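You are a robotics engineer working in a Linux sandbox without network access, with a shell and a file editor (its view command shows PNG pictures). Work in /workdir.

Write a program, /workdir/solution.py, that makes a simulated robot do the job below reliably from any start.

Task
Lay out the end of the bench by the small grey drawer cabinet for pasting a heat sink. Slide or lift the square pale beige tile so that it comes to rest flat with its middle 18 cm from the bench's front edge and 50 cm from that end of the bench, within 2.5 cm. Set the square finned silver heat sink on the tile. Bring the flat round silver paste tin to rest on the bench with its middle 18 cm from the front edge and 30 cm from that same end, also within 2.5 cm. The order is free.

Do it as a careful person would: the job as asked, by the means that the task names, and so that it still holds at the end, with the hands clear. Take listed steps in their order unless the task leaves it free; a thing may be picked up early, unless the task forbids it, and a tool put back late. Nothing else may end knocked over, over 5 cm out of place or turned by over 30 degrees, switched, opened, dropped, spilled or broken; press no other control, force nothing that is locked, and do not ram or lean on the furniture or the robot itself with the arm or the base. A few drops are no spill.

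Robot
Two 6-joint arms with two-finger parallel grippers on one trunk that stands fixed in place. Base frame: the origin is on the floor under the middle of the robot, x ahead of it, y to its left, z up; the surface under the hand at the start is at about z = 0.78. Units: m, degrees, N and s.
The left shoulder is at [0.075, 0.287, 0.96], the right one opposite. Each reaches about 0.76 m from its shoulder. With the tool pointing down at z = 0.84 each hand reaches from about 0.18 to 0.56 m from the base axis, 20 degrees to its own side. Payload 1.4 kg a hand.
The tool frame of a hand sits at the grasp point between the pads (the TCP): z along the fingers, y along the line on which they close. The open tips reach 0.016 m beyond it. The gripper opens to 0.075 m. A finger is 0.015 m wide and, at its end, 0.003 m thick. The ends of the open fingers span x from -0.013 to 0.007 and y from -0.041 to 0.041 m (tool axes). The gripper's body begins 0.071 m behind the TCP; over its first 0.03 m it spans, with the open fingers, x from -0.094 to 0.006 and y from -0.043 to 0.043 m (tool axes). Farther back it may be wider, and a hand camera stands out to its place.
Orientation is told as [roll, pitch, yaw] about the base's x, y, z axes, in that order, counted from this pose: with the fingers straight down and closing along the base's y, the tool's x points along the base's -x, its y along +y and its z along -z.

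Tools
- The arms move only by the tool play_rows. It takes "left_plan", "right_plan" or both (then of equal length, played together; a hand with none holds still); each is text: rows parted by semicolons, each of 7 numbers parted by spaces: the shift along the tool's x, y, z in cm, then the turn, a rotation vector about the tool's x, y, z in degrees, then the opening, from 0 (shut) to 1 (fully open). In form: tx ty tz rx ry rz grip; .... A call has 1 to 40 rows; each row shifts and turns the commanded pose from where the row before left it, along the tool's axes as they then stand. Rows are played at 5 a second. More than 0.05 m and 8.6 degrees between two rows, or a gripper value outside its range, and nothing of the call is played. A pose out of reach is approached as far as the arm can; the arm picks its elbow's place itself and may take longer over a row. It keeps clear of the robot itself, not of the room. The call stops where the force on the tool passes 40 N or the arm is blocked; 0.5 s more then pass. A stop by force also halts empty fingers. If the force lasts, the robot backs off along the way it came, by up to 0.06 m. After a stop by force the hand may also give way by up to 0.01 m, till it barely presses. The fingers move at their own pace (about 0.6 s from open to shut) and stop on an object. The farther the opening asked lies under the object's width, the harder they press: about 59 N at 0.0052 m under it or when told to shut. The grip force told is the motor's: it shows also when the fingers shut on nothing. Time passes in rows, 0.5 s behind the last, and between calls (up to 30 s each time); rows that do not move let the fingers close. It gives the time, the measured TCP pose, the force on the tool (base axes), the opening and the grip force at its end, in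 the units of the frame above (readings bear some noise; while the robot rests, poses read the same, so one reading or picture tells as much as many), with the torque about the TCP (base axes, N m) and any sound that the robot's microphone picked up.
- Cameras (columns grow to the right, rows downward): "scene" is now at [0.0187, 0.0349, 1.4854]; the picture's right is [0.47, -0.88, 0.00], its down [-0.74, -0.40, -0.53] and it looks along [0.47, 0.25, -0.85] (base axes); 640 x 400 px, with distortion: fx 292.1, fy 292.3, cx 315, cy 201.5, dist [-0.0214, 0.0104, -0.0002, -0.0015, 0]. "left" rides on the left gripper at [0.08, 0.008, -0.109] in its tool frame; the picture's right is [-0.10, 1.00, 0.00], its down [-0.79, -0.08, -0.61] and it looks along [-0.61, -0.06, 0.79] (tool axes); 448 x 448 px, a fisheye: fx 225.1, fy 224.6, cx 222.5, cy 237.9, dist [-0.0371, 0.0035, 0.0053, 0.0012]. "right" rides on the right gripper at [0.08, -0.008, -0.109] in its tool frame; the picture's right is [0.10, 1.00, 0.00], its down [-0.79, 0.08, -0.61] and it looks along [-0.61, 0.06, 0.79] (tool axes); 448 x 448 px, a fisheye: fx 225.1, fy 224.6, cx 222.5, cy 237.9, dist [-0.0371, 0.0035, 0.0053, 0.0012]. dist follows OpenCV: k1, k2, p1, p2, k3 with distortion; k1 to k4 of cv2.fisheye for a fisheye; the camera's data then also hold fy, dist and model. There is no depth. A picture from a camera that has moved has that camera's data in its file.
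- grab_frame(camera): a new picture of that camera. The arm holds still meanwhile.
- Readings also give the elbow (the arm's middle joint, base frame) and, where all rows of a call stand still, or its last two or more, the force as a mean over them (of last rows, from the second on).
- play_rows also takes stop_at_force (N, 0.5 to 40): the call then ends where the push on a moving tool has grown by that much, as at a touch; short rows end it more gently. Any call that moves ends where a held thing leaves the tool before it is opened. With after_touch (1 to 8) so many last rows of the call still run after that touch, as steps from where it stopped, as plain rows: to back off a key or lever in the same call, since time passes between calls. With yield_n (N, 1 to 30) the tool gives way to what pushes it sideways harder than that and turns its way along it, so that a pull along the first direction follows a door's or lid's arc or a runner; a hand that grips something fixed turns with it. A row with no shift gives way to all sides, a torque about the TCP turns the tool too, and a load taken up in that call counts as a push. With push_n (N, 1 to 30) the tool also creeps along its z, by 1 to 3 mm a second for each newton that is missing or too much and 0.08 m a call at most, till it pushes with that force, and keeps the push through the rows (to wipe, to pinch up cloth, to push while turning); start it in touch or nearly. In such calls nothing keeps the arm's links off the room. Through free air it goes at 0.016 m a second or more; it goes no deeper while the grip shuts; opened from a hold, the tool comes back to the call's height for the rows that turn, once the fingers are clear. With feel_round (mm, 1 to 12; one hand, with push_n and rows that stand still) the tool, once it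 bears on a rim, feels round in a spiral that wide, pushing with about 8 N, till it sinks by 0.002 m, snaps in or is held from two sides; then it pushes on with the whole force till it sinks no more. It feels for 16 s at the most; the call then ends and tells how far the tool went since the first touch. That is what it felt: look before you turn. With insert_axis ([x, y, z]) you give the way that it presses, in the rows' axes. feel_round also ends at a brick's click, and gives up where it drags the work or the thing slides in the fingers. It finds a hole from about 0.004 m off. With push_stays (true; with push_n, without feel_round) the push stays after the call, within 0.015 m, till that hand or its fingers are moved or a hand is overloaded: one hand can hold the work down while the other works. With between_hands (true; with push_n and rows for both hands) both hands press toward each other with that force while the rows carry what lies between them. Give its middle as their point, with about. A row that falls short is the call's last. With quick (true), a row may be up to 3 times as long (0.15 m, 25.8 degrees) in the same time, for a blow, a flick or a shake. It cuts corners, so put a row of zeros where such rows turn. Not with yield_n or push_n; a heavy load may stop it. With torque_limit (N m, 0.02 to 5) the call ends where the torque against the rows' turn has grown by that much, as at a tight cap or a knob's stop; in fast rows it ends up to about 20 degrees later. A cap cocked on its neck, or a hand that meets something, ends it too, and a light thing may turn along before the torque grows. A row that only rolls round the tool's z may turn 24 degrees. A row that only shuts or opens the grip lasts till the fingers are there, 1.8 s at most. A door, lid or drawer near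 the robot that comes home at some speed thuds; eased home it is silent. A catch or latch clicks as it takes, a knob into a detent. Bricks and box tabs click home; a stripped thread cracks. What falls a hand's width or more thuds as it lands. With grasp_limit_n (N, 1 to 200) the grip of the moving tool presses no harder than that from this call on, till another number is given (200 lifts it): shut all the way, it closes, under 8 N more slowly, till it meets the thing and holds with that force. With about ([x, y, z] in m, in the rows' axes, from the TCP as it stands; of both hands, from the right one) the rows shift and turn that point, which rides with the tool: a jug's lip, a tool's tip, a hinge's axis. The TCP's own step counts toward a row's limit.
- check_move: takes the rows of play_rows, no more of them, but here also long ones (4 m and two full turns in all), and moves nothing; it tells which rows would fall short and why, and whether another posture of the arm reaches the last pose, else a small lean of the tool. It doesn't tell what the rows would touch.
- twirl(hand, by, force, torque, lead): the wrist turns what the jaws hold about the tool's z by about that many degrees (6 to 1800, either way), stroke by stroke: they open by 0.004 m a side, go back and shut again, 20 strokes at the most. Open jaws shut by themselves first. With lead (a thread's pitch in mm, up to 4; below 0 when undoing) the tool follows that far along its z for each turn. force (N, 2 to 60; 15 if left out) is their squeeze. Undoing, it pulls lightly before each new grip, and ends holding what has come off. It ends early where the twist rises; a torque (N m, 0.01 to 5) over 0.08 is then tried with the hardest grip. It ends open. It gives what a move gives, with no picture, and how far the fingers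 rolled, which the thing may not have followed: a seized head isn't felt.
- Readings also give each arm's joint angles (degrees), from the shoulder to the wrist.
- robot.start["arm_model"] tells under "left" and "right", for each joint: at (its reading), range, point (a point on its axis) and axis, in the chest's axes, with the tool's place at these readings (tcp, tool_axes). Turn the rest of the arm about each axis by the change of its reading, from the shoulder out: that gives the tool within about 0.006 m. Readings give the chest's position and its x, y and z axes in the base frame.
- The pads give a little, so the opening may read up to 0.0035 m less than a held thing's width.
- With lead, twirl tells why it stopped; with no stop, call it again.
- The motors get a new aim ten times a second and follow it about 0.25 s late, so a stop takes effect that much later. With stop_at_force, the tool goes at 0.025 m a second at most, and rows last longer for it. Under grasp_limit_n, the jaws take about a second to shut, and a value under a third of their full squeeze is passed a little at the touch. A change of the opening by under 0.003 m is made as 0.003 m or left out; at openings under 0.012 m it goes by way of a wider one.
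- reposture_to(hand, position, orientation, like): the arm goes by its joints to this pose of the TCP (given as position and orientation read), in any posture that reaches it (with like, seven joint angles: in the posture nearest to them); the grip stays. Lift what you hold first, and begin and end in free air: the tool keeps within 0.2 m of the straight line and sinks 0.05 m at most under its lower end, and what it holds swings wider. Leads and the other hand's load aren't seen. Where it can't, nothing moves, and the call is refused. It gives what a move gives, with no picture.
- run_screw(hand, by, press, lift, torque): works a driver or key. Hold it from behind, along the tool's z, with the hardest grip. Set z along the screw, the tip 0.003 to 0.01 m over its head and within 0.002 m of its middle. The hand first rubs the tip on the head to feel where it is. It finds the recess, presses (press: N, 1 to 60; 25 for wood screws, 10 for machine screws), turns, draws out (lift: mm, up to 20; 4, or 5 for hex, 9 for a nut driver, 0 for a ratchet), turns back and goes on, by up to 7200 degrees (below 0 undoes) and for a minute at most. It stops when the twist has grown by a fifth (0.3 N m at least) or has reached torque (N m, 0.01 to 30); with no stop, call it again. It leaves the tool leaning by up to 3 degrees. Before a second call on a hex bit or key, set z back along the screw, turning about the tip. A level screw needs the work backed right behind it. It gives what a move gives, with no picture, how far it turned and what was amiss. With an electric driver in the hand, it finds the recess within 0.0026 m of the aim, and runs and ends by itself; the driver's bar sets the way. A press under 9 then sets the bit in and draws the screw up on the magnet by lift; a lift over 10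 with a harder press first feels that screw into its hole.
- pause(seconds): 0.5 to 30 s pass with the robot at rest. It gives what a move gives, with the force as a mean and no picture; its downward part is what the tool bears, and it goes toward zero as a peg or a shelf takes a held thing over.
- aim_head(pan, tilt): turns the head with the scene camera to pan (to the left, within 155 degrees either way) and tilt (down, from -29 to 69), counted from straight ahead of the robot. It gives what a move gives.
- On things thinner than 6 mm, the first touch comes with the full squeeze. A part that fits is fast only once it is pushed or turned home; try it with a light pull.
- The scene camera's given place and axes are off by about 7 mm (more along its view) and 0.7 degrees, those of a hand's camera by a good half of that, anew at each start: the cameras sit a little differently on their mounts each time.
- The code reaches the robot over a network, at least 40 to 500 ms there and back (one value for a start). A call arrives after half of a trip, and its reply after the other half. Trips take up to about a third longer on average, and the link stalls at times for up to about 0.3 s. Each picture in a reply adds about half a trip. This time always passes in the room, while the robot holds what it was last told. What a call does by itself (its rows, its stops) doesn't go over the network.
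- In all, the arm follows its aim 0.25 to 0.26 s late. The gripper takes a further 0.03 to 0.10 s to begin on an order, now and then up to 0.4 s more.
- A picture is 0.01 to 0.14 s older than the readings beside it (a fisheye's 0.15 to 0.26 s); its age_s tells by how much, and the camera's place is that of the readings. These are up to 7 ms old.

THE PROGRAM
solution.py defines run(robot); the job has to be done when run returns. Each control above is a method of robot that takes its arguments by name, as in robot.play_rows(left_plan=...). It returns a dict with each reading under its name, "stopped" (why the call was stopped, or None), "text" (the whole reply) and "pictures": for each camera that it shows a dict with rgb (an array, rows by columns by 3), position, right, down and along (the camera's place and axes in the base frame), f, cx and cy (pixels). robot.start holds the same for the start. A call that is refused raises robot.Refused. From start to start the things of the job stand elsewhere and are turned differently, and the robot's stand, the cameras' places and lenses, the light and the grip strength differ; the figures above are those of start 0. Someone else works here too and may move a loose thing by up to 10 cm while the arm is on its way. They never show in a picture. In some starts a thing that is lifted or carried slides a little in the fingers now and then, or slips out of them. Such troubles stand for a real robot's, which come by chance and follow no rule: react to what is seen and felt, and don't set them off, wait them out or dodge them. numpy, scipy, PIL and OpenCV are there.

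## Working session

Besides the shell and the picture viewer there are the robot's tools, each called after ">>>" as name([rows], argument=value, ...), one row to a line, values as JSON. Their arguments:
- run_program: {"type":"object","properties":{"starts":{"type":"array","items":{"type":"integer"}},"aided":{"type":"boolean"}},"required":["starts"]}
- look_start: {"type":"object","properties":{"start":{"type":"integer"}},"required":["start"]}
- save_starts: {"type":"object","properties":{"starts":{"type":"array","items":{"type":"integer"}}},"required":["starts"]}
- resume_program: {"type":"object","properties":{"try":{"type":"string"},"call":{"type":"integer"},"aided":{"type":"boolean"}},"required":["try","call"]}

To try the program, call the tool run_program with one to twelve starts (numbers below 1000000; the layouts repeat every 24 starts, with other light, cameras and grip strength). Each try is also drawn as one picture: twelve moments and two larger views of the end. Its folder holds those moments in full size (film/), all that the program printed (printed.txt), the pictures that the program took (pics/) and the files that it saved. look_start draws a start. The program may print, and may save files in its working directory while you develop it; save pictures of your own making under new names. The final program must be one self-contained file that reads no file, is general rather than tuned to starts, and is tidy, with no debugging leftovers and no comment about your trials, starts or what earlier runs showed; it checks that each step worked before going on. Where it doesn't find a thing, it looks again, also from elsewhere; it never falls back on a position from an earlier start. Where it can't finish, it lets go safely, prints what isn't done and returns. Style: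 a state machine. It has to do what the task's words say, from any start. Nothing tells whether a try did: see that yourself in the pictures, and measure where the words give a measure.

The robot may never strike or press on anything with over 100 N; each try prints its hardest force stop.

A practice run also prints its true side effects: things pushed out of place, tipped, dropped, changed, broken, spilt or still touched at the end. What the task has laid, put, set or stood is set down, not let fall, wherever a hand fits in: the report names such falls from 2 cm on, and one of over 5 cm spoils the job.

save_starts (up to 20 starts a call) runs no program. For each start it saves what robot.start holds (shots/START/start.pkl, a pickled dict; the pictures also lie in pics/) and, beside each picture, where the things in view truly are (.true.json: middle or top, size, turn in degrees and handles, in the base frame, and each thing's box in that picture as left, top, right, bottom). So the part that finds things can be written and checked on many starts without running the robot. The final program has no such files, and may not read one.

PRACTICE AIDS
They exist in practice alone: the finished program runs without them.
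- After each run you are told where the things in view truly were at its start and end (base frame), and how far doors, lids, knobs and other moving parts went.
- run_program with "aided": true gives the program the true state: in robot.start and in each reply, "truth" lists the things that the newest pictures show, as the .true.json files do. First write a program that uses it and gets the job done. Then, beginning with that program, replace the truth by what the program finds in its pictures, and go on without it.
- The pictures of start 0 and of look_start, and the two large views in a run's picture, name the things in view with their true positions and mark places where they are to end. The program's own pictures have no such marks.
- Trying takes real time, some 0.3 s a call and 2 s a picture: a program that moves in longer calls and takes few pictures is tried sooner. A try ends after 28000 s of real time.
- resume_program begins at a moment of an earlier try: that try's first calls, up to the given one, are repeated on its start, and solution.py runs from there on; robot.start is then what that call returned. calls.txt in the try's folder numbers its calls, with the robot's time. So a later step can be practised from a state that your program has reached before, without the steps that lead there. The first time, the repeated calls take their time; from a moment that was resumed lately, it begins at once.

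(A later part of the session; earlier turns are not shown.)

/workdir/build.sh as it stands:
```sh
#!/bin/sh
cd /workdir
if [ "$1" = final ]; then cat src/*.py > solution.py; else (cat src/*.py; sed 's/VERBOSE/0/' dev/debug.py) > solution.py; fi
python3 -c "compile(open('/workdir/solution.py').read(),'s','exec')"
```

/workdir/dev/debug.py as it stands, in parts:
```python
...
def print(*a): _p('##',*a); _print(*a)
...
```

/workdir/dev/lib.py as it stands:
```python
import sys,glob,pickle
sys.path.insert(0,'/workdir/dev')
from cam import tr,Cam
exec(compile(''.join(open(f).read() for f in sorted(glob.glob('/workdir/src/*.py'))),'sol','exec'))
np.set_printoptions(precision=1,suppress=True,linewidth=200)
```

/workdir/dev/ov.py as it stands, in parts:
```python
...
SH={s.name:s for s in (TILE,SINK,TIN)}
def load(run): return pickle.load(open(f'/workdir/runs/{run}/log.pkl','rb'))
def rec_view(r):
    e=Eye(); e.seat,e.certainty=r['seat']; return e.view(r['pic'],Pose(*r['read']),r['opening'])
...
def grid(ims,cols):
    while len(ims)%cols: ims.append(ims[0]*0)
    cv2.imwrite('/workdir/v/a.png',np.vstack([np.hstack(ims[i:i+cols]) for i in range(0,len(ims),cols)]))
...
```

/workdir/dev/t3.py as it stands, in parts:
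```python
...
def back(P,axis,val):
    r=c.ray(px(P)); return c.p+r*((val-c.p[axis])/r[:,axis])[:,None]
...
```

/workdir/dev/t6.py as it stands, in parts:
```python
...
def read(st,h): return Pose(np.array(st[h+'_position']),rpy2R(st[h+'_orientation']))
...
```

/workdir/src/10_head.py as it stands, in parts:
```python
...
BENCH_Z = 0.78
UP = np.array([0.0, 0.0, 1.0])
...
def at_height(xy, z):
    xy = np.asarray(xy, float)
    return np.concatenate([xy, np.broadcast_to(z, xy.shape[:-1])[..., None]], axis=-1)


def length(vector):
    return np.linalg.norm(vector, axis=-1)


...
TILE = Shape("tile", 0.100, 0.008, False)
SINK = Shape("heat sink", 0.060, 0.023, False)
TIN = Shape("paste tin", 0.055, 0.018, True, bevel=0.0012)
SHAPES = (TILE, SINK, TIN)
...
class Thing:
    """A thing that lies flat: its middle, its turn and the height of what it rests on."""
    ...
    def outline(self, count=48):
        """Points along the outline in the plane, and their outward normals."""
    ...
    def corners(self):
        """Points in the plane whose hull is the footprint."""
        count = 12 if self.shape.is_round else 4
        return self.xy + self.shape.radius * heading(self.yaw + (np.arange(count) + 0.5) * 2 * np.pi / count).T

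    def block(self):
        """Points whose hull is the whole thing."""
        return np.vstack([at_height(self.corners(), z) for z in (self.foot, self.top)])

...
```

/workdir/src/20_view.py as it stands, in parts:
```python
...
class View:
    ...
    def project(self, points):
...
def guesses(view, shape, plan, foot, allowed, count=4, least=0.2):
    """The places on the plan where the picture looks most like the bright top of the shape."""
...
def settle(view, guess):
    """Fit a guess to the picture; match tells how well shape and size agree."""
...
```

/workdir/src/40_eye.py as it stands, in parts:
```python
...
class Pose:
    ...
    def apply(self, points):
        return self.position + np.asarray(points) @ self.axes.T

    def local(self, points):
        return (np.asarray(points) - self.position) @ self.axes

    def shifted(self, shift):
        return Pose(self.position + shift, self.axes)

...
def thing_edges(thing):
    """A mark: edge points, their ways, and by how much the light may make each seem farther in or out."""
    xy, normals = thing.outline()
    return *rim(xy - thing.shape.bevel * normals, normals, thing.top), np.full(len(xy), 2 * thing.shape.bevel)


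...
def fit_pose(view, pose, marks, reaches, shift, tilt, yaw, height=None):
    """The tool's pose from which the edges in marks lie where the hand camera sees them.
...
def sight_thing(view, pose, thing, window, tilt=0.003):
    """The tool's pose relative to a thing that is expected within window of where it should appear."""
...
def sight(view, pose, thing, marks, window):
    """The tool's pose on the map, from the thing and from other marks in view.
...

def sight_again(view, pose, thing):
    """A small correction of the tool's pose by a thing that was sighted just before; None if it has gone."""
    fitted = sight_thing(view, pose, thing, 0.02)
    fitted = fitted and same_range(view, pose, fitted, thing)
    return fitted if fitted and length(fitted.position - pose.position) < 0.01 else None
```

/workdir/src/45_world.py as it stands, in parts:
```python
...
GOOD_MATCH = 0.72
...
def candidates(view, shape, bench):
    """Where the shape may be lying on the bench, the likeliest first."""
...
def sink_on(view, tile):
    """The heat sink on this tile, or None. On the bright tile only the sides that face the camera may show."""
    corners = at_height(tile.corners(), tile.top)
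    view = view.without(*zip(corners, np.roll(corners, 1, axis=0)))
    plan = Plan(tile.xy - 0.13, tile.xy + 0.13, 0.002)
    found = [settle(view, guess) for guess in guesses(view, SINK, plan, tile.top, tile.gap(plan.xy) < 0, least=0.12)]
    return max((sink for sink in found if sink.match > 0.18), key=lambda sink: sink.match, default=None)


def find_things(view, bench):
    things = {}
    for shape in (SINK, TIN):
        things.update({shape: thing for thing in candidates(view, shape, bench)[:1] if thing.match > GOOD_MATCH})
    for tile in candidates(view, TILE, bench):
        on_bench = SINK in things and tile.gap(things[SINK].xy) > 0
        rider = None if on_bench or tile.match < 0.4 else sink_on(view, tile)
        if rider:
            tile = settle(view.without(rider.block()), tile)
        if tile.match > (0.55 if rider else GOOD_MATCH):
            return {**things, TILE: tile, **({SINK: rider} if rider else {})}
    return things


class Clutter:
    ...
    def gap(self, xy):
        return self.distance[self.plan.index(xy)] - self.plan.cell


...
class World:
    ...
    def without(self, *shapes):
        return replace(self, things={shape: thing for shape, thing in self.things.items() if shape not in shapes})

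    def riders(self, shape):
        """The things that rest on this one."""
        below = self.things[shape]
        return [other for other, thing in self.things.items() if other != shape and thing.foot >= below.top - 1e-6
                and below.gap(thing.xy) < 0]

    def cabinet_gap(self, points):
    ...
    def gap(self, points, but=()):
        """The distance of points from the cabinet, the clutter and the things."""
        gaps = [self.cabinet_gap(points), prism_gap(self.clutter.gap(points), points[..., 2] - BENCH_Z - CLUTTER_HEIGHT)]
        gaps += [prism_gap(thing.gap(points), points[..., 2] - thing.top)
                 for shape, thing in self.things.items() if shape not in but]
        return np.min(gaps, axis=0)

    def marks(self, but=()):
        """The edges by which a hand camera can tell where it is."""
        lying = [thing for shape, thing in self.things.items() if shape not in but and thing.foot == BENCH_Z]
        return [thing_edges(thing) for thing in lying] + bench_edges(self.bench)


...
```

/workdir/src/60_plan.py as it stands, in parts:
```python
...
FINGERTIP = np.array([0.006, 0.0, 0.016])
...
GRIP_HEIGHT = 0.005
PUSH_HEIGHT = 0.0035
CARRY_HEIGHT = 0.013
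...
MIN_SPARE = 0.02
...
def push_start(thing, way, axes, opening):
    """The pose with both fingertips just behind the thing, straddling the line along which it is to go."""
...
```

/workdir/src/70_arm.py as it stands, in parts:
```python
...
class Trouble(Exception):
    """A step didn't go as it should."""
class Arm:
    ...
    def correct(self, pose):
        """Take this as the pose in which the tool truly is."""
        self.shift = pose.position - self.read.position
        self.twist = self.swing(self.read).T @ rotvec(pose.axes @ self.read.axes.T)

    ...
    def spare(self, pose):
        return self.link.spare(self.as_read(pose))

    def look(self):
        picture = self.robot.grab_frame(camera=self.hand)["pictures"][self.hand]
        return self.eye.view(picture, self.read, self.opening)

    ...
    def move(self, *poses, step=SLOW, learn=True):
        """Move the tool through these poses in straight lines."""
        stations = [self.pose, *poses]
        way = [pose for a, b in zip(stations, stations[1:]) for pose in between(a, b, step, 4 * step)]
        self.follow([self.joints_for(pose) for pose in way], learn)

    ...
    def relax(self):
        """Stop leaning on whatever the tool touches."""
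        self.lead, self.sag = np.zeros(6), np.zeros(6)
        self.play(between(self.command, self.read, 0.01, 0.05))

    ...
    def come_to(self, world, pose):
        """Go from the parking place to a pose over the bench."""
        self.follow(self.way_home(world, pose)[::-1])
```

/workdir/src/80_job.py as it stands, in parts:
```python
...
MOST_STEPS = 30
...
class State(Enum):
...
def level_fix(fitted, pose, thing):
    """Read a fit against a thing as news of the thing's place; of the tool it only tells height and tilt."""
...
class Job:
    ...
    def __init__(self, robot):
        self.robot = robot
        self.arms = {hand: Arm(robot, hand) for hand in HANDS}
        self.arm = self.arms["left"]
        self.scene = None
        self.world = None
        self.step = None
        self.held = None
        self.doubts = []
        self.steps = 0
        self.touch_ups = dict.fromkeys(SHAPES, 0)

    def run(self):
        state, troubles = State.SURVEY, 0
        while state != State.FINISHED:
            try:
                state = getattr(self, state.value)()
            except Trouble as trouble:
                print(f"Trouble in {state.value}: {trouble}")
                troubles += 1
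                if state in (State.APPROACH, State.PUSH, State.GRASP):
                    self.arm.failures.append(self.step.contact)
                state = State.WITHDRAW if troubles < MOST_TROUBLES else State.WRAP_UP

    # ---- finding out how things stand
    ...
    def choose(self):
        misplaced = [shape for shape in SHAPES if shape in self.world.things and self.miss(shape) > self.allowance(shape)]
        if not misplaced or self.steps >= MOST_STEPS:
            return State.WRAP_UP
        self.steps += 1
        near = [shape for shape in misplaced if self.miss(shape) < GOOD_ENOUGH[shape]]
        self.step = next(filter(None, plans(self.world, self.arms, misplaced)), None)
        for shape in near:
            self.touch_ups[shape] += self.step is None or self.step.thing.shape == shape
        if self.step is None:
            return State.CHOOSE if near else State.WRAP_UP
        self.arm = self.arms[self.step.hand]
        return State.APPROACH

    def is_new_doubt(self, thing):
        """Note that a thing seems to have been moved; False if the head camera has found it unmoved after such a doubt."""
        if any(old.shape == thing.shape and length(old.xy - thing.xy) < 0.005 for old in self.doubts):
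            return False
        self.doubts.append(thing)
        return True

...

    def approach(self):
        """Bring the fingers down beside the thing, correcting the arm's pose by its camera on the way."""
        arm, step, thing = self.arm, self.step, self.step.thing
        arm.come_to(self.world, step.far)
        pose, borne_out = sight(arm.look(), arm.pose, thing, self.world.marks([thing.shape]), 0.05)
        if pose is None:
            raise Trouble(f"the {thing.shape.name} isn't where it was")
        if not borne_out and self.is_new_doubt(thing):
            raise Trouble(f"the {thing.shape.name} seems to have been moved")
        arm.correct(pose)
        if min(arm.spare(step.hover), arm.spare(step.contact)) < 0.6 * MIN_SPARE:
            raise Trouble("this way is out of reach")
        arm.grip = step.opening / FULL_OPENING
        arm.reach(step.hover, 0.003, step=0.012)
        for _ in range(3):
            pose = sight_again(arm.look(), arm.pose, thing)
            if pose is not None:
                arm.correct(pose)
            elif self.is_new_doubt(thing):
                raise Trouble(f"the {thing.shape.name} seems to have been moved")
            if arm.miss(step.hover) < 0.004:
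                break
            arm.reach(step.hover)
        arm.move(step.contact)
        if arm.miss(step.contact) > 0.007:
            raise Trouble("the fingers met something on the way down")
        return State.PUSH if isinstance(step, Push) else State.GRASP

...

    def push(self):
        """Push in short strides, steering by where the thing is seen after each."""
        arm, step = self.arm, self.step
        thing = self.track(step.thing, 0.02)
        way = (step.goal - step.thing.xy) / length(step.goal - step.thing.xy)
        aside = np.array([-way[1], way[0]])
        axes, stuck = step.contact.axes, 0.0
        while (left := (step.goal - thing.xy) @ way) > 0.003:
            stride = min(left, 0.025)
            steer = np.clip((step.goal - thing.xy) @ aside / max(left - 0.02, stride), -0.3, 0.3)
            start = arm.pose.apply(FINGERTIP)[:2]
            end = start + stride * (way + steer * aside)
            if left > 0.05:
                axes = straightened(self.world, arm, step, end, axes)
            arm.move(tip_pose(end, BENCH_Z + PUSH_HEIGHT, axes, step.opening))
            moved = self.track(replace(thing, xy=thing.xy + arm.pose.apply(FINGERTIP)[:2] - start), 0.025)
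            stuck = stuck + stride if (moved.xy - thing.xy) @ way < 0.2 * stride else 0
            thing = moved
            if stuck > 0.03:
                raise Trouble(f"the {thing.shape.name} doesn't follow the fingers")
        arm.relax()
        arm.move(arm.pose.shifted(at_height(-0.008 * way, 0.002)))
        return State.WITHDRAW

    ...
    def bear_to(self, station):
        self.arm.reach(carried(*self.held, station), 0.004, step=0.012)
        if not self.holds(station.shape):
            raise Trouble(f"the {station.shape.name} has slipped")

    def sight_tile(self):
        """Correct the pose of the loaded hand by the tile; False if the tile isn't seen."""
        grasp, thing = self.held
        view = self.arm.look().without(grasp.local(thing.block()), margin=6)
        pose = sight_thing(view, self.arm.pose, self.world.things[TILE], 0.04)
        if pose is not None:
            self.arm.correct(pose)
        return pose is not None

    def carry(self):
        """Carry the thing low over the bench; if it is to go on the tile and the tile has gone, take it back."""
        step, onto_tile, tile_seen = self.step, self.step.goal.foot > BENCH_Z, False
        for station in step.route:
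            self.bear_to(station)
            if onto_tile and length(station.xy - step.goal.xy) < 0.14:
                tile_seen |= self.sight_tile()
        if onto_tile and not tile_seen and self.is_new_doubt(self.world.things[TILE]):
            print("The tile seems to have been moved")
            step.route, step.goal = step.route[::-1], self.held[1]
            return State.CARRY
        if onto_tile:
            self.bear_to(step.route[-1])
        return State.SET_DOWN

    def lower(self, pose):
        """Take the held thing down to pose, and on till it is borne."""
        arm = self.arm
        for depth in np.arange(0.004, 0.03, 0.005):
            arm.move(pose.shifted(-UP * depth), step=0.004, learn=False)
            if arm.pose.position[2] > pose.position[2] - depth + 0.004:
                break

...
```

```bash
cd /workdir && sed -n 56,82p runs/017_start41/debug.txt | grep move | cut -c1-220; echo; for d in runs/01[2-7]_*; do awk -v d=$d '/plan Push tile/{if(s)print s; s=d" "$6" "$7" "$8" "$9":"} /^PUSH/{p=1} /^WITHDRAW/{p=0} p&&/move/{for(i=1;i<=NF;i++)if($i=="tipz")s=s" "int($(i+1)+.5)} END{print s}' $d/debug.txt; done | sed 's/runs\///' | grep ': '; cd dev && python3 ov.py 017_start37 22 23 24
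```

```text
  move right t 83.3 to [475.2 85.1 819.6] err [0.2 -2.1 -0.2] [-0.2 0.2 -0.3] tipz 23.3 sag [-0.0 0.3 -0.3 0.3 -0.1 0.2] op 75.0 sp 22 F [-6.5, -4.8, 1.2]
  move right t 86.0 to [475.2 85.1 799.6] err [0.5 -0.4 1.3] [0.1 -0.2 -0.1] tipz 4.9 sag [-0.0 0.5 -0.5 0.5 -0.1 0.2] op 75.0 sp 25 F [0.4, -0.8, 1.6]
  move right t 88.8 to [478.9 59.9 799.6] err [-2.2 10.3 0.2] [1.3 0.1 0.8] tipz 3.9 sag [0.4 0.0 0.1 1.0 0.6 0.5] op 75.0 sp 32 F [6.2, 5.5, -0.2]
  move right t 91.5 to [479.4 45.7 799.6] err [-0.6 4.6 1.8] [0.8 -0.2 0.6] tipz 5.4 sag [0.6 0.0 0.3 1.2 1.1 0.4] op 75.0 sp 39 F [4.6, 4.8, -0.4]
  move right t 94.5 to [481.3 27.3 800.1] err [1.8 0.2 5.2] [0.4 0.1 -0.3] tipz 8.7 sag [0.5 0.1 0.9 0.6 1.3 0.5] op 75.0 sp 33 F [-2.5, 0.1, 2.1]
  move right t 97.3 to [485.5 4.4 800.4] err [-0.1 6.8 5.4] [1.8 0.0 0.1] tipz 9.0 sag [0.6 0.4 0.9 1.1 2.4 0.9] op 75.0 sp 31 F [-6.9, -0.4, 1.6]
  move right t 100.3 to [487.9 -13.2 800.4] err [0.2 5.6 6.1] [1.3 -0.3 0.2] tipz 9.7 sag [0.7 0.9 0.9 1.5 3.0 1.0] op 75.0 sp 37 F [3.8, 5.2, 2.1]

012_start27 113 tilt 16 lean: 3 4 5 5 5 5 5 3 3 3 3 6
012_start27 -45 tilt 8 lean: 2 2 2 4 5 8
012_start28 85 tilt 24 lean: 3 5 7 6 7 8 10
013_start24 83 tilt 32 lean: 4 4 6 7 7 7 7 7 7 7 7 7 6 6 6 6 6 6 5 10
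013_start24 94 tilt 8 lean: 2 2 3 3 6
013_start24 -76 tilt 8 lean: 3 3 5 5 5 8
013_start25 112 tilt 8 lean: 3 3 4 4 4 3 3 3 4 4 6
013_start26 131 tilt 8 lean: 3 3 3 3 4 5 5 5 4
013_start29 110 tilt 16 lean: 4 5 6 7 7 7 6 5 5 5 3 7
013_start31 93 tilt 32 lean: 4 6 8 8 9
013_start31 92 tilt 16 lean: 3 3 4 5 5 5 5 5 5 4 7
016_start30 131 tilt 8 lean: 4 4 4 4 4 4 4 5 4 5
016_start30 -85 tilt 8 lean: 3 4 4 5 5 4 5
016_start32 128 tilt 8 lean: 2 2 4 6 6 3 3 3 2
016_start33 119 tilt 8 lean: 3 4 4 4 4 5 4 4 4 4 3
016_start34 105 tilt 32 lean: 4 4 8 5 5 2 2 1 1 3 3 4 4 4 8
016_start34 121 tilt 8 lean: 3 4 4 4 3
016_start35 145 tilt -0 lean: 2 3 5 5 4 3 3 3
016_start36 119 tilt 8 lean: 2 3 3 4 4 4 5 3 4 5
017_start37 118 tilt 8 lean: 4 4 4 4 4 4 4 4 4 4 3 3 2
017_start37 -88 tilt 8 lean: 4 6 7 7 7 5 5 5 4 4 4
017_start37 -103 tilt -0 lean: 4 3 3 3 3
017_start38 110 tilt 16 lean: 4 3 3 5 5 5 4 2 3 2 3 3 4 4 4 6
017_start39 130 tilt -0 lean: 4 2 3 4 4 5 5 5 4 4
017_start40 101 tilt 16 lean: 3 4 3 4 4 4 4 3 4 5
017_start41 75 tilt 40 lean: 2 6 8 9 10
017_start41 97 tilt 40 lean: 4 5 9 9 10
017_start41 97 tilt 40 lean: 4 8 9 9 9 9 8 9 8 7 7 8 8
017_start41 73 tilt 24 lean: 3 4 10
017_start42 127 tilt -0 lean: 3 3 4 4 4 4 5 4 4
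017_start42 116 tilt 8 lean: 3 3 4 3 5awk: fatal: cannot open file `runs/014_start30/debug.txt' for reading: No such file or directory
awk: fatal: cannot open file `runs/015_start30/debug.txt' for reading: No such file or directory
```

View /workdir/v/a.png

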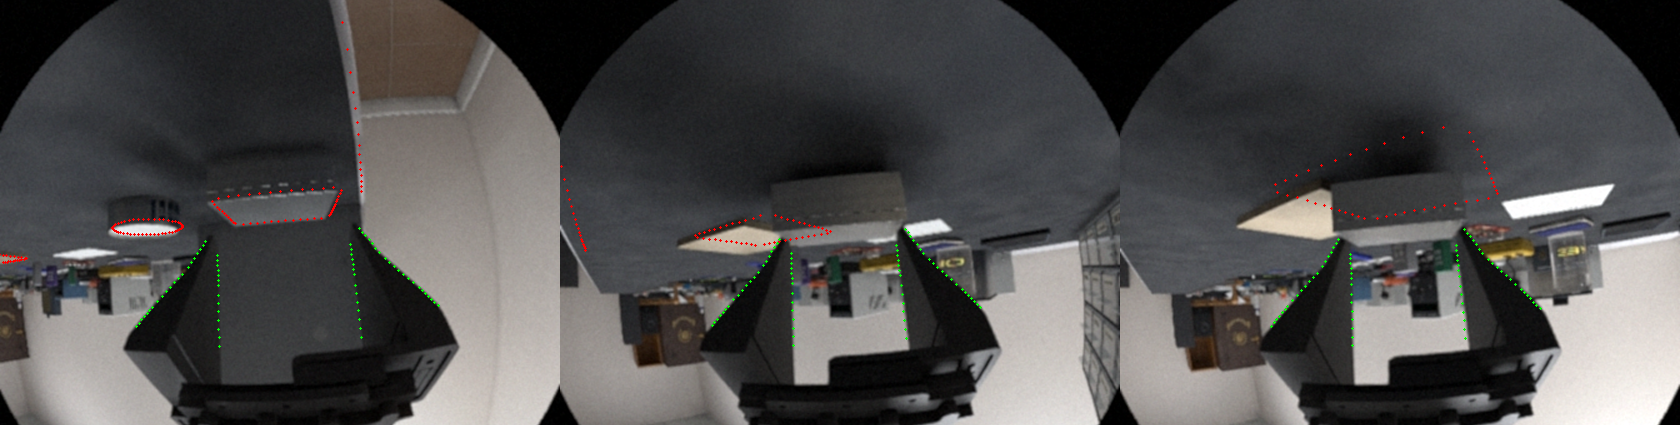

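```bash
cd /workdir/dev && cat > t20.py <<'E'
from ov import *
import glob
ims=[]
for run in sys.argv[1:]:
    st,log=load(run)
    for i,r in enumerate(log):
        if 'held' not in r or r['cam']=='scene': continue
        v=rec_view(r); (gp,ga),(n,xy,yaw,foot)=r['held']; g=Pose(gp,ga); t=Thing(SH[n],xy,yaw,foot)
        k=2.5; crop=(110,120,340,280)
        rgb=(255*(v.rgb/255)**0.6).astype(np.uint8)
        im=cv2.resize(rgb[...,::-1],None,fx=k,fy=k,interpolation=cv2.INTER_CUBIC)
        for z in (t.foot,t.top):
            for p in v.project(g.local(at_height(np.vstack([t.outline(32)[0],t.corners()]),z))): cv2.circle(im,tuple(np.round((p+.5)*k-.5).astype(int).tolist()),1,(0,0,255) if z==t.top else (0,255,0),-1)
        im=im[int(crop[1]*k):int(crop[3]*k),int(crop[0]*k):int(crop[2]*k)].copy()
        cv2.putText(im,f'{run} {i} tilt {np.degrees(np.arccos(-ga[2,2])):.0f}',(4,16),0,0.55,(0,255,255),1)
        ims.append(im)
grid(ims[:12],3)
E
python3 t20.py 017_start37 013_start24 017_start41 016_start34 017_start42
```

```text
(no output)
```

View /workdir/v/a.png

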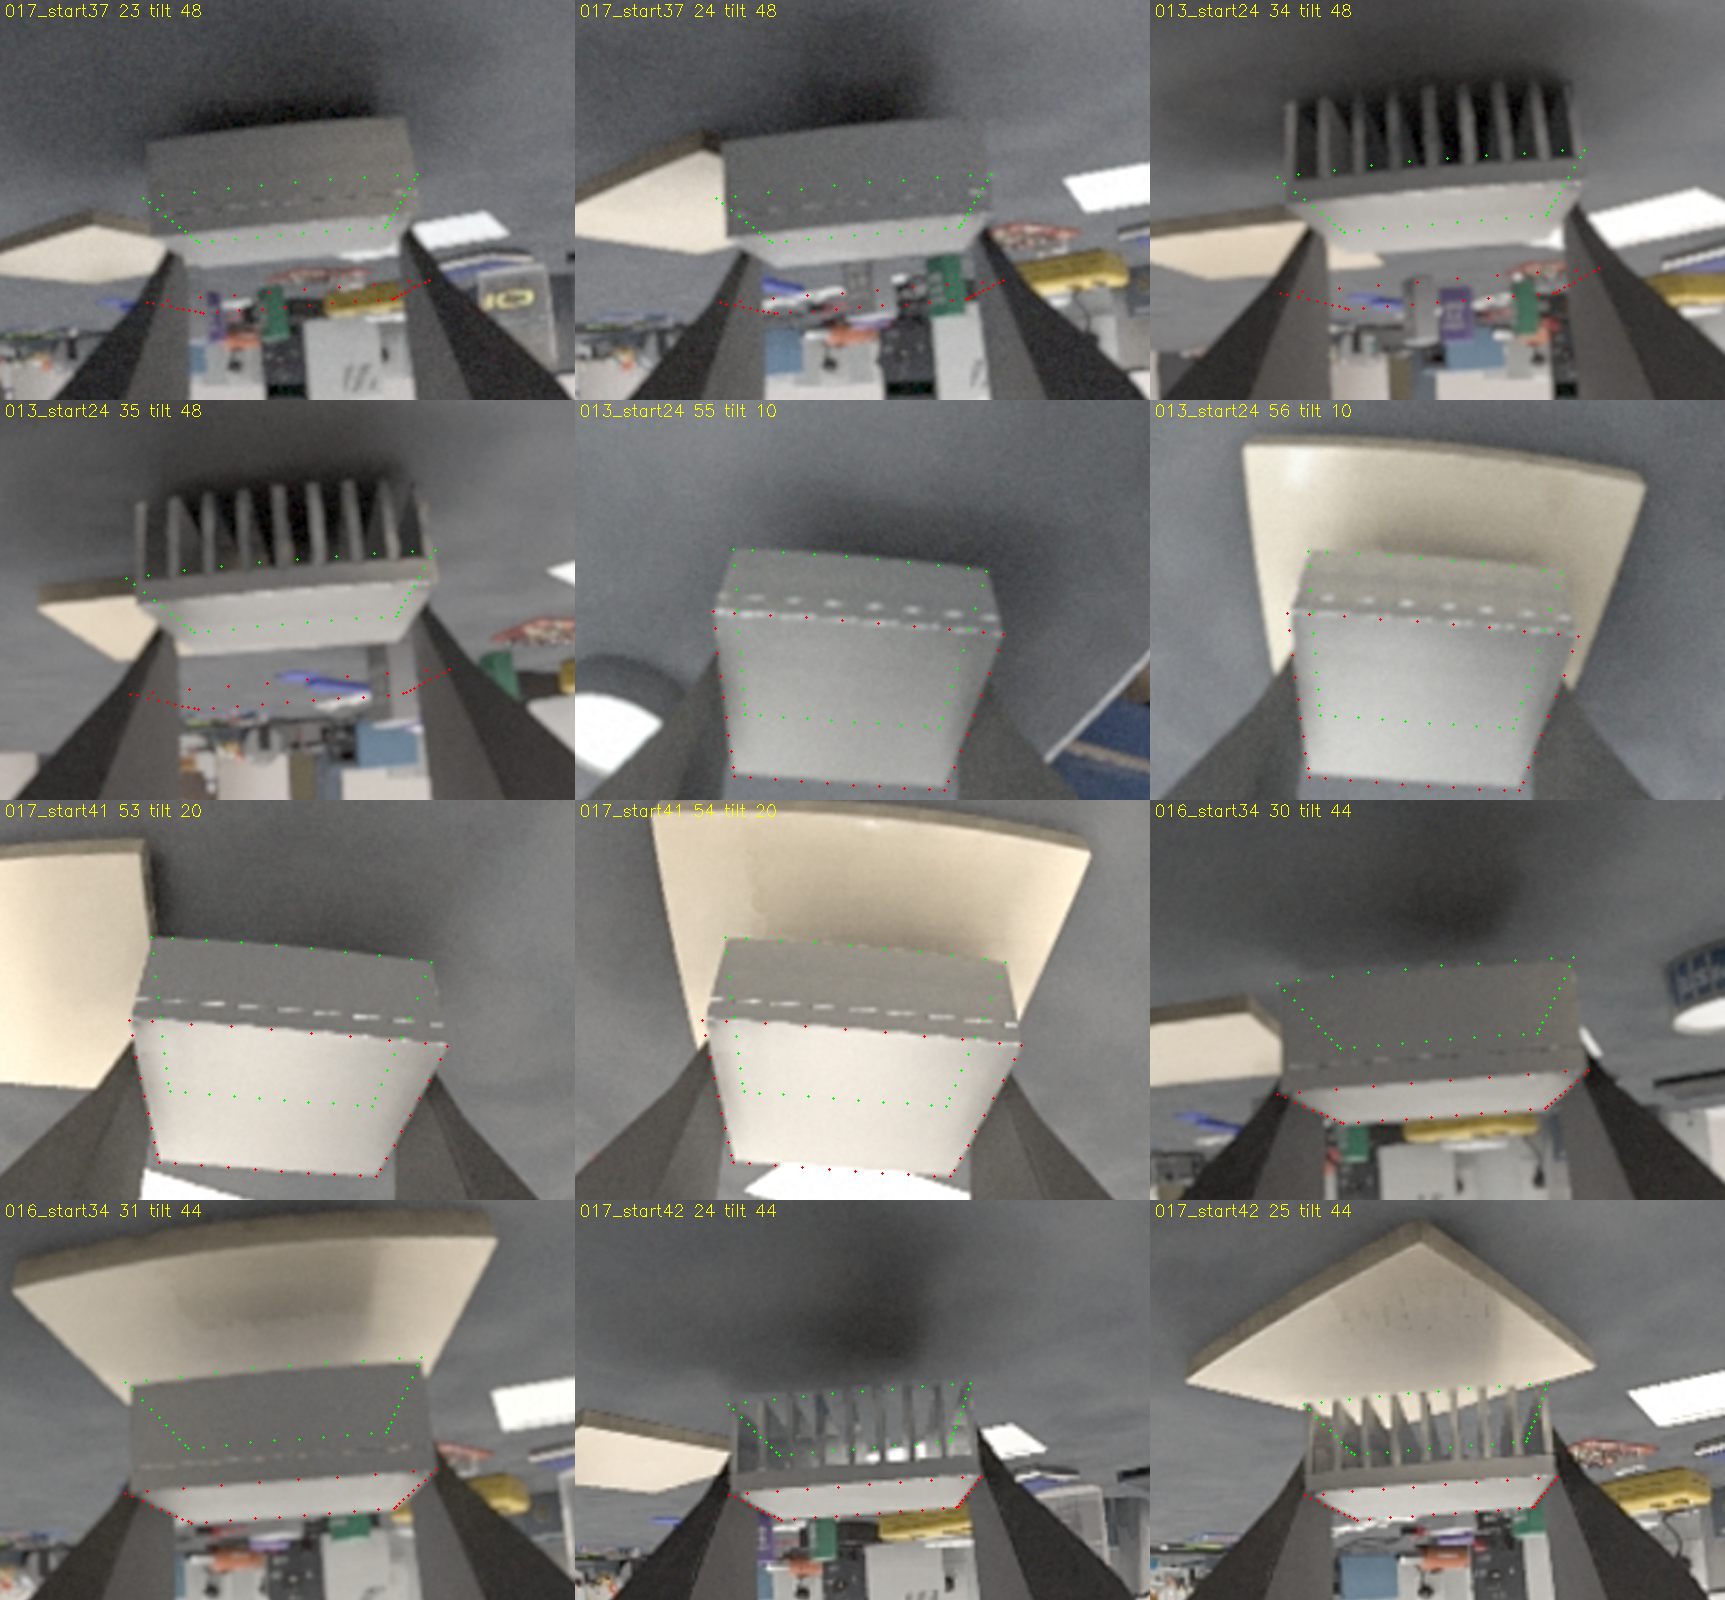

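```bash
cd /workdir && for d in runs/01[2367]_*; do awk -v d=$d '/plan Carry/{if(s)print s; s=d" "$4" "$5" t"$9":"} /^CARRY/{p=1} /^WITHDRAW/{p=0} p&&/move/{for(i=1;i<=NF;i++)if($i=="op")s=s" "$(i+1)} END{print s}' $d/debug.txt; done | sed 's/runs\///' | grep ': '; grep -n "grip" runs/017_start37/calls.txt | head -3; sed -n 60,72p runs/017_start37/calls.txt | cut -c1-200
```

```text
012_start27 tin left t10: 53.0 53.0 53.0 53.0 53.0 52.8
012_start27 sink left t35: 59.8 59.8 59.8 59.8 59.8 59.8
012_start28 tin left t20: 53.0 53.0 53.0 53.0 53.0 53.0
012_start28 sink left t44: 59.8 59.8 59.8 59.8 59.8 59.8
012_start28 sink right t20: 59.8 59.8 59.8 59.8 59.8
013_start24 sink left t48: 59.8 59.8 59.6 59.2 59.2 59.2 59.2 59.2
013_start24 tin left t48: 54.0 54.0 54.0 54.0 54.0 54.0
013_start24 sink right t20: 60.0 60.0 60.0 59.8 59.8
013_start24 sink right t10: 59.8 59.8 59.8 59.8 59.8 59.8 59.8
013_start25 sink right t35: 59.7 59.7 59.7 59.7 59.7 59.7 59.7 59.7
013_start25 tin left t20: 52.9 52.9 52.9 52.9 52.9 52.9
013_start26 sink left t44: 59.8 59.8 59.8 59.8 59.8 59.8 59.8 59.8
013_start26 tin left t35: 52.7 52.7 52.7 52.7 52.7 52.7 52.7
013_start29 sink left t40: 59.7 59.7 59.7 59.7 59.7 59.7 59.7 59.7
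013_start29 tin left t20: 53.5 53.5 52.5 52.5 52.5 52.5 52.5
013_start31 sink left t44: 59.8 59.8 59.8 59.8 59.8 59.8 59.8
013_start31 tin left t30: 54.1 54.1 54.1 54.1 54.1 54.1 54.1
016_start30 sink left t44: 59.8 59.8 59.2 59.2 59.2 59.2 59.2 59.2 59.2 59.2 59.2 59.2 59.2 59.2 59.2 59.2 59.2 59.2 59.2 59.2
016_start30 sink left t44: 59.8 59.8 59.8 59.8 59.8 59.8 59.8
016_start30 tin left t30: 53.4 53.4 53.4 53.4 53.4 53.4
016_start32 sink left t35: 59.8 59.8 59.8 59.8 59.8 59.8
016_start32 sink right t20: 59.8 59.8 59.8 59.8 59.8 59.8
016_start32 tin left t40: 54.3 54.3 54.3 54.3 54.3 54.3
016_start33 sink left t44: 59.7 59.7 59.7 59.7 59.7 59.7 59.7 59.7
016_start33 tin left t48: 52.8 52.8 52.8 52.8 52.8 52.8
016_start34 sink left t44: 59.8 59.8 59.8 59.8 59.8 59.8 59.8
016_start34 tin left t30: 54.0 54.0 54.0 54.0 54.0 54.0
016_start35 sink left t40: 59.9 59.9 59.9 59.9 59.9 59.9 59.9
016_start35 tin left t40: 53.6 53.6 53.6 53.6 53.6
016_start36 sink right t40: 59.9 59.9 59.9 59.9 59.9 59.9 59.9 59.9 59.9
016_start36 tin left t30: 53.6 53.6 53.6 53.6 53.6 53.6 53.6
017_start37 sink left t48: 60.1 60.1 59.1 59.1 59.1 59.1 59.1 59.1 59.1 59.1 59.1 59.1 59.1
017_start38 sink right t44: 59.8 59.8 59.8 59.8 59.8 59.8 59.8 59.8
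017_start38 tin left t20: 53.0 53.0 53.0 53.0 53.0
017_start39 sink left t44: 59.9 59.9 59.9 59.9 59.9 59.9 59.9
017_start39 tin left t20: 54.4 54.4 54.4 54.4 54.4 54.4
017_start40 sink left t44: 60.1 60.1 60.1 60.1 60.1 60.1
017_start40 tin left t44: 53.4 53.4 53.4 53.0 53.0 53.0
017_start41 sink left t40: 59.8 59.8 59.8 59.8 59.8 59.8
017_start41 sink right t20: 59.8 59.8
017_start41 sink right t20: 59.8 59.8 59.8 59.8 59.8 59.8 59.8
017_start41 tin left t44: 53.3 53.3
017_start41 tin left t44: 53.0 53.0 53.0 53.0 53.0 53.0
017_start42 sink left t44: 60.0 60.0 59.7 59.7 59.7 59.7 59.7
017_start42 tin left t35: 53.1 53.1 52.5 52.5 52.5
017_start42 tin right t20: 54.2 54.2 54.2 54.2 54.2
60 84.4 s play_rows
61 86.4 s play_rows
62 87.5 s play_rows
63 88.7 s play_rows
64 89.6 s play_rows
65 93.2 s play_rows
66 94.2 s play_rows
67 95.1 s play_rows
68 99.7 s play_rows
69 100.7 s play_rows
70 100.7 s grab_frame
71 104.1 s play_rows
72 105.0 s play_rows
```

```bash
cd /workdir/dev && cat lib.py | head -20 && cat > t21.py <<'E'
from ov import *
import glob,os
for d in sorted(glob.glob('/workdir/runs/01[2367]_*')):
    run=os.path.basename(d)
    if not os.path.exists(d+'/log.pkl'): continue
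    st,log=load(run)
    for i,r in enumerate(log):
        if 'held' not in r or r['cam']=='scene': continue
        v=rec_view(r); (gp,ga),(n,xy,yaw,foot)=r['held']; g=Pose(gp,ga); t=Thing(SH[n],xy,yaw,foot)
        drops=np.arange(0,0.0221,0.002)
        s=[np.prod(fit_pose(v,g.shifted(UP*dd),[thing_edges(t)],(4,3,2),0.001,0.005,0.005)[1:]) for dd in drops]
        print(run[:3],run[9:],i,'t%.0f'%np.degrees(np.arccos(-ga[2,2])),'best %2.0f'%(drops[np.argmax(s)]*1e3),' '.join('%2.0f'%(x*100) for x in s))
E
python3 t21.py
```

```text
import sys,glob,pickle
sys.path.insert(0,'/workdir/dev')
from cam import tr,Cam
exec(compile(''.join(open(f).read() for f in sorted(glob.glob('/workdir/src/*.py'))),'sol','exec'))
np.set_printoptions(precision=1,suppress=True,linewidth=200)
012 27 30 t10 best  0 65 65 40 46 54 31 28 15  9  8 26 26
012 27 31 t10 best  0 65 65 42 46 49 33 29 18 12  8 28 32
012 27 32 t10 best  0 65 65 42 48 52 32 27 16 12  7 20 25
012 27 37 t35 best  0 18 17 12 11  6  3  3  3  4  7  6 17
012 27 38 t35 best  0 49 49  0 12  4  1  2  5  2  5  3 20
012 27 39 t35 best  2 49 49 15 18 10  5 11  4  4  7  6 16
012 27 40 t35 best  0 50 49 39  2  2  2  2  3  3  1  1 10
012 28 13 t20 best  4 64 58 65 64 35 30 13 12 16 13 32 29
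012 28 14 t20 best  6 60 52 62 62 32 25 12 15 17 13 26 31
012 28 15 t20 best  6 62 50 56 64 33 28 13 12 14 14 28 32
012 28 19 t44 best  0 39 39 12 10  3 13 22 16  5  7 13 13
012 28 20 t44 best  0 53 53 45  4  0  1  1  1  2  4  7 14
012 28 21 t44 best  0 51 48 37  0  0  1  2  6 12 16 25 25
012 28 22 t44 best  2 40 40  3  6  1  2  1  1  3  3 12 20
012 28 27 t20 best  0 45 43  6 12 11  1  2  2  2  2  2  2
012 28 28 t20 best  0 45 45 11 10  9  2  2  2  2  1  5  1
012 28 29 t20 best  0 45 45 12 11  6  2  1  1  2  1  8 12
013 24 34 t48 best 16  4  2  8  2  2  6  2 21 34 31 11 20
013 24 35 t48 best 16  3  3  2  4  2  1  5 29 41 31 20 17
013 24 55 t10 best  0 54 53 44 15 11  8  3  3  2 26 25 25
013 24 56 t10 best  0 46 45 42  4  7  2  6  2  2  2 15 15
013 25 17 t35 best  0 41 40 10  6  1  1  2  4  4 15 23 23
013 25 18 t35 best  0 48 47 40  5  0  1  2  3  3  9 20  3
013 26 18 t44 best  0 50 48  0  4 10  5  3  4 28 33 27 14
013 26 19 t44 best  2 49 50 28  3  1  1  5  8  2  9 16 17
013 29 21 t40 best  0 48 47 11  8  1  0  2  5  6 10 11 23
013 29 22 t40 best  0 48 45  7  2  2  4  4  5  2  2  2 13
013 31 26 t44 best  0 44 41  3  2  0  1  1  0  7  4 19 22
013 31 27 t44 best  2 38 39 15  3  0  0  1  1  2  1  3  1
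016 30 16 t44 best 16  1  5 10  6  1  3  4 21 66 63 55 35
016 30 17 t44 best 16  1  6  3  4 20 21  3 19 54 50 49 40
016 30 31 t44 best  0 52 49  6  4  2  2  2  4  3 14  3  8
016 30 32 t44 best  0 48 45 10  9  1  1  1  1  4  5 17 23
016 32 21 t20 best  0 54 54 49 19 17  3  2  3  3  3  3 12
016 32 22 t20 best  2 40 41 33  2  2  3  4  2  2  2  2  7
016 33 17 t44 best  0 41 40 24  1  4  4  0  4  3 22 17  7
016 33 18 t44 best  0 38 35  9  4  0  1  2  2 11 16 27 29
016 34 30 t44 best  0 50 49  4  1  1  1  1  1  3  5  1  5
016 34 31 t44 best  0 47 44  1  2  1  0  0  1  6  2  3  1
016 35 17 t40 best  2 45 47  1  5  0  1  0  0  1  2 10  5
016 35 18 t40 best  0 47 47  1  6  0  1  0  0  1  1  8  3
016 36 16 t40 best  0 47 45  6  1  0  1  2  2  4  5 23 22
016 36 17 t40 best  0 47 46  2  9  0  2  1  1  1  3  3  9
017 37 23 t48 best 14  6  8  7  7  8  2 30 43 41 22  7  3
017 37 24 t48 best 16  6 14 14  6  3  2 43 53 55 40  5  4
017 38 25 t44 best  0 40 39  2  8  7  8  1  3 15  7  2  2
017 38 26 t44 best  0 33 31  3  9 13  5  2  3 14  7  7  3
017 39 17 t44 best  0 48 48 40  2  1  1  2  3  5  3  2  4
017 39 18 t44 best  0 43 42 34  3  1  1  3  3  5  6  7  3
017 40 16 t44 best  2 39 39  2  1  1  1  0  1  6  1  1  3
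017 40 17 t44 best  0 48 44  0  1  0  2  1  5  2  1  3  2
017 41 53 t20 best  0 52 51 14 16 13  2  2  2  2  3 25 25
017 41 54 t20 best  2 33 36 14 14 15  1  1  2  2  3  1  4
017 42 24 t44 best  0 50 48 37  1  6  4  2  6 19 24  8  4
017 42 25 t44 best  0 46 45  0 10  1  1  1  4  2  5 23 27
```

```bash
cd /workdir && for d in runs/01[367]_*; do awk -v d=$d '/plan Carry heat/{if(s)print s; s=d" t"$9":"} /^CARRY/{p=1} /^WITHDRAW/{p=0} p&&/ pic /{s=s" |"} p&&/correct/{s=s" "$3" "$4" "$5" yaw"$8} END{print s}' $d/debug.txt; done | sed 's/runs\///' | grep '|'
```

```text
013_start24 t48: | [-9.6 -22.8 -6.2] yaw3.0] |
013_start24 t10: | [-0.9 2.5 1.8] yaw-0.0] | [1.2 1.0 2.0] yaw0.0]
013_start25 t35: | [-2.7 2.6 2.9] yaw-0.1] | [6.0 6.5 -0.6] yaw1.3]
013_start26 t44: | [-4.3 -5.0 2.1] yaw-0.4] | [3.6 -6.1 -5.8] yaw0.5]
013_start29 t40: | | [3.0 -6.0 -4.5] yaw0.2]
013_start31 t44: | [3.2 -7.3 -2.7] yaw0.3] | [-1.3 4.7 0.1] yaw-0.6]
016_start30 t44: | |
016_start30 t44: | [-2.8 -14.7 -11.1] yaw2.0] | [3.6 18.5 3.5] yaw-2.0]
016_start32 t20: | [-1.1 1.7 1.0] yaw1.0] | [0.5 0.2 1.0] yaw-0.0]
016_start33 t44: | [6.2 -2.0 -6.0] yaw-1.6] | [1.6 12.6 0.3] yaw-0.2]
016_start34 t44: | [6.2 9.3 -4.2] yaw1.1] | [-3.1 6.4 -0.4] yaw-0.1]
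016_start35 t40: | [-4.3 -24.7 -2.3] yaw2.3] | [-2.0 17.7 5.7] yaw-0.2]
016_start36 t40: | [3.0 -2.4 1.1] yaw-0.7] | [-0.4 -1.0 2.7] yaw-0.4]
017_start37 t48: | [22.7 -0.5 -11.1] yaw-1.3] | [13.5 27.5 -14.0] yaw-3.5]
017_start38 t44: | [-4.2 7.9 6.0] yaw0.2] | [5.8 6.7 2.5] yaw-0.1]
017_start39 t44: | [22.3 9.2 -0.5] yaw-5.3] | [-19.9 -14.1 -2.3] yaw5.6]
017_start40 t44: | [-3.0 -1.1 -2.6] yaw0.4] | [1.3 0.2 -1.6] yaw-0.3]
017_start41 t20: | [-2.3 2.0 1.2] yaw-0.4] | [0.7 -1.0 0.6] yaw0.1]
017_start42 t44: | [13.9 1.8 -11.1] yaw0.1] | [2.2 12.9 0.7] yaw-0.9]
```

```bash
cd /workdir && python3 - <<'E'
import re
def sub(path, old, new):
    s=open(path).read(); assert s.count(old)==1,(path,old,s.count(old)); open(path,'w').write(s.replace(old,new))
W='src/45_world.py'; J='src/80_job.py'; P='src/60_plan.py'; Y='src/40_eye.py'
sub(W,'''    found = [settle(view, guess) for guess in guesses(view, SINK, plan, tile.top, tile.gap(plan.xy) < 0, least=0.12)]
    return max((sink for sink in found if sink.match > 0.18), key=lambda sink: sink.match, default=None)


def find_things(view, bench):
    things = {}
    for shape in (SINK, TIN):
        things.update({shape: thing for thing in candidates(view, shape, bench)[:1] if thing.match > GOOD_MATCH})
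    for tile in candidates(view, TILE, bench):
        on_bench = SINK in things and tile.gap(things[SINK].xy) > 0
        rider = None if on_bench or tile.match < 0.4 else sink_on(view, tile)
        if rider:
            tile = settle(view.without(rider.block()), tile)
        if tile.match > (0.55 if rider else GOOD_MATCH):
            return {**things, TILE: tile, **({SINK: rider} if rider else {})}
    return things
''','''    near = tile.gap(plan.xy) < SINK.width / 2
    found = [settle(view, guess) for guess in guesses(view, SINK, plan, tile.top, near, least=0.12)]
    return max((sink for sink in found if sink.match > 0.18), key=lambda sink: sink.match, default=None)


def riders_on(view, tile, things):
    """What rests on the tile, if only in part; things holds what seems to lie on the bench."""
    riders = {}
    for shape, thing in things.items():
        if min(tile.gap(thing.corners()).min(), thing.gap(tile.corners()).min()) < -0.005:
            ray = at_height(thing.xy, thing.top) - view.position
            riders[shape] = replace(thing, xy=thing.xy + ray[:2] * TILE.height / ray[2], foot=tile.top)
    if SINK not in things and (sink := sink_on(view, tile)):
        riders[SINK] = sink
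    return riders


def find_things(view, bench):
    things = {}
    for shape in (SINK, TIN):
        things.update({shape: thing for thing in candidates(view, shape, bench)[:1] if thing.match > GOOD_MATCH})
    for tile in candidates(view, TILE, bench):
        riders = riders_on(view, tile, things) if tile.match > 0.4 else {}
        if riders:
            tile = settle(view.without(*(rider.block() for rider in riders.values())), tile)
        if tile.match > (0.45 if riders else GOOD_MATCH):
            return {**things, TILE: tile, **riders}
    return things
''')
sub(W,'''        below = self.things[shape]
        return [other for other, thing in self.things.items() if other != shape and thing.foot >= below.top - 1e-6
                and below.gap(thing.xy) < 0]
''','''        return [thing for thing in self.things.values() if shape == TILE and thing.foot > BENCH_Z]
''')
sub(Y,'''def sight_again(view, pose, thing):''','''def has_slid(view, grasp, thing):
    """Whether a thing that was taken at the pose grasp now hangs clearly lower in the fingers."""
    drops = np.arange(0.0, 0.023, 0.002)
    fits = np.array([np.prod(fit_pose(view, grasp.shifted(UP * drop), [thing_edges(thing)], (4, 3, 2),
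                                      0.001, 0.005, 0.005)[1:]) for drop in drops])
    return fits[drops > 0.007].max() > max(1.5 * fits[drops < 0.005].max(), 0.2)


def sight_again(view, pose, thing):''')
sub(J,'''        arm, step, thing = self.arm, self.step, self.step.thing
        arm.come_to(self.world, step.far)
        pose, borne_out = sight(arm.look(), arm.pose, thing, self.world.marks([thing.shape]), 0.05)
''','''        arm, step = self.arm, self.step
        thing = step.thing if step.thing.foot == BENCH_Z else self.world.things[TILE]
        arm.come_to(self.world, step.far)
        pose, borne_out = sight(self.look_at(thing), arm.pose, thing, self.world.marks([thing.shape]), 0.05)
''')
sub(J,'''            pose = sight_again(arm.look(), arm.pose, thing)''','''            pose = sight_again(self.look_at(thing), arm.pose, thing)''')
sub(J,'''    def approach(self):
        """Bring the fingers down beside the thing, correcting the arm's pose by its camera on the way."""
''','''    def look_at(self, thing):
        """A picture of the hand camera, without what rests on the thing."""
        riders = [self.arm.pose.local(rider.block()) for rider in self.world.riders(thing.shape)]
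        return self.arm.look().without(*riders, margin=6)

    def approach(self):
        """Bring the fingers down beside the thing, correcting the arm's pose by its camera on the way.

        A thing on the bright tile stands out badly, so the tile is sighted in its stead.
        """
''')
sub(J,'''            thing = moved
            if stuck > 0.03:
                raise Trouble(f"the {thing.shape.name} doesn't follow the fingers")
''','''            thing = moved
            if stuck > 0.04:
                raise Trouble(f"the {thing.shape.name} doesn't follow the fingers")
            if arm.pose.apply(FINGERTIP)[2] > thing.top - 0.0015 and (step.goal - thing.xy) @ way > 0.003:
                self.reseat(push_start(thing, way, axes, step.opening))
''')
sub(J,'''    def push(self):
''','''    def reseat(self, contact):
        """Lift fingers that have ridden up on the thing, and put them behind it again."""
        arm = self.arm
        if arm.spare(contact.shifted(UP * 0.01)) < 0.5 * MIN_SPARE:
            raise Trouble("the fingers have ridden up")
        arm.relax()
        arm.move(arm.pose.shifted(UP * 0.005), contact.shifted(UP * 0.01))
        arm.move(contact)

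    def push(self):
''')
sub(J,'''    def sight_tile(self):
        """Correct the pose of the loaded hand by the tile; False if the tile isn't seen."""
        grasp, thing = self.held
        view = self.arm.look().without(grasp.local(thing.block()), margin=6)
        pose = sight_thing(view, self.arm.pose, self.world.things[TILE], 0.04)
        if pose is not None:
            self.arm.correct(pose)
        return pose is not None

    def carry(self):
        """Carry the thing low over the bench; if it is to go on the tile and the tile has gone, take it back."""
        step, onto_tile, tile_seen = self.step, self.step.goal.foot > BENCH_Z, False
        for station in step.route:
            self.bear_to(station)
            if onto_tile and length(station.xy - step.goal.xy) < 0.14:
                tile_seen |= self.sight_tile()
        if onto_tile and not tile_seen and self.is_new_doubt(self.world.things[TILE]):
            print("The tile seems to have been moved")
            step.route, step.goal = step.route[::-1], self.held[1]
            return State.CARRY
        if onto_tile:
            self.bear_to(step.route[-1])
        return State.SET_DOWN
''','''    def line_up(self, station):
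        """Check the hold and correct the loaded hand by the tile, from afar in height only; False if it isn't seen."""
        arm, tile, (grasp, thing) = self.arm, self.world.things[TILE], self.held
        view = arm.look()
        if thing.foot == BENCH_Z and has_slid(view, grasp, thing):
            raise Trouble(f"the {thing.shape.name} has slid in the fingers")
        pose = sight_thing(view.without(grasp.local(thing.block()), margin=6), arm.pose, tile, 0.04)
        if pose is None:
            return False
        arm.correct(pose if tile.gap(station.xy) < 0 else level_fix(pose, arm.pose, tile)[0])
        self.bear_to(station)
        return True

    def carry(self):
        """Carry the thing low over the bench; if it is to go on the tile and the tile has gone, take it back."""
        step, lined_up = self.step, True
        for station in step.route:
            self.bear_to(station)
            if step.goal.foot > BENCH_Z and length(station.xy - step.goal.xy) < 0.14:
                lined_up = self.line_up(station)
        if not lined_up and self.is_new_doubt(self.world.things[TILE]):
            print("The tile seems to have been moved")
            step.route, step.goal = step.route[::-1], self.held[1]
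            return State.CARRY
        return State.SET_DOWN
''')
sub(J,'np.arange(0.004, 0.03, 0.005)','np.arange(0.004, 0.05, 0.005)')
sub(J,'''        self.touch_ups = dict.fromkeys(SHAPES, 0)
''','''        self.touch_ups = dict.fromkeys(SHAPES, 0)
        self.setbacks = dict.fromkeys(SHAPES, 0)
''')
sub(J,'''                    self.arm.failures.append(self.step.contact)
''','''                    self.arm.failures.append(self.step.contact)
                    self.setbacks[self.step.thing.shape] += 1
''')
sub(J,'''        if not misplaced or self.steps >= MOST_STEPS:''','''        misplaced.sort(key=lambda shape: self.setbacks[shape] // 4)
        if not misplaced or self.steps >= MOST_STEPS:''')
sub(P,'PUSH_HEIGHT = 0.0035','PUSH_HEIGHT = 0.002')
E
cat dev/t17.py; ./build.sh
```

```text
from ov import *
import time
for run in sys.argv[1:]:
    st,log=load(run)
    for i,r in enumerate(log):
        if r['cam']!='scene': continue
        v=View(r['pic']); t0=time.time(); w=map_bench(v); T=tr(r) if r['truth'] else {}
        out=[]
        for k,sh in (('tile',TILE),('sink',SINK),('tin',TIN)):
            t=w.things.get(sh)
            out.append('%s %s'%(k,'NONE' if t is None else '%s f%d m%.2f'%(((t.xy-T[k]['centre'][:2])*1e3).round() if k in T else '',round((t.foot-BENCH_Z)*1e3),t.match)))
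        print(run,i,*out,'%.1fs'%(time.time()-t0))
```

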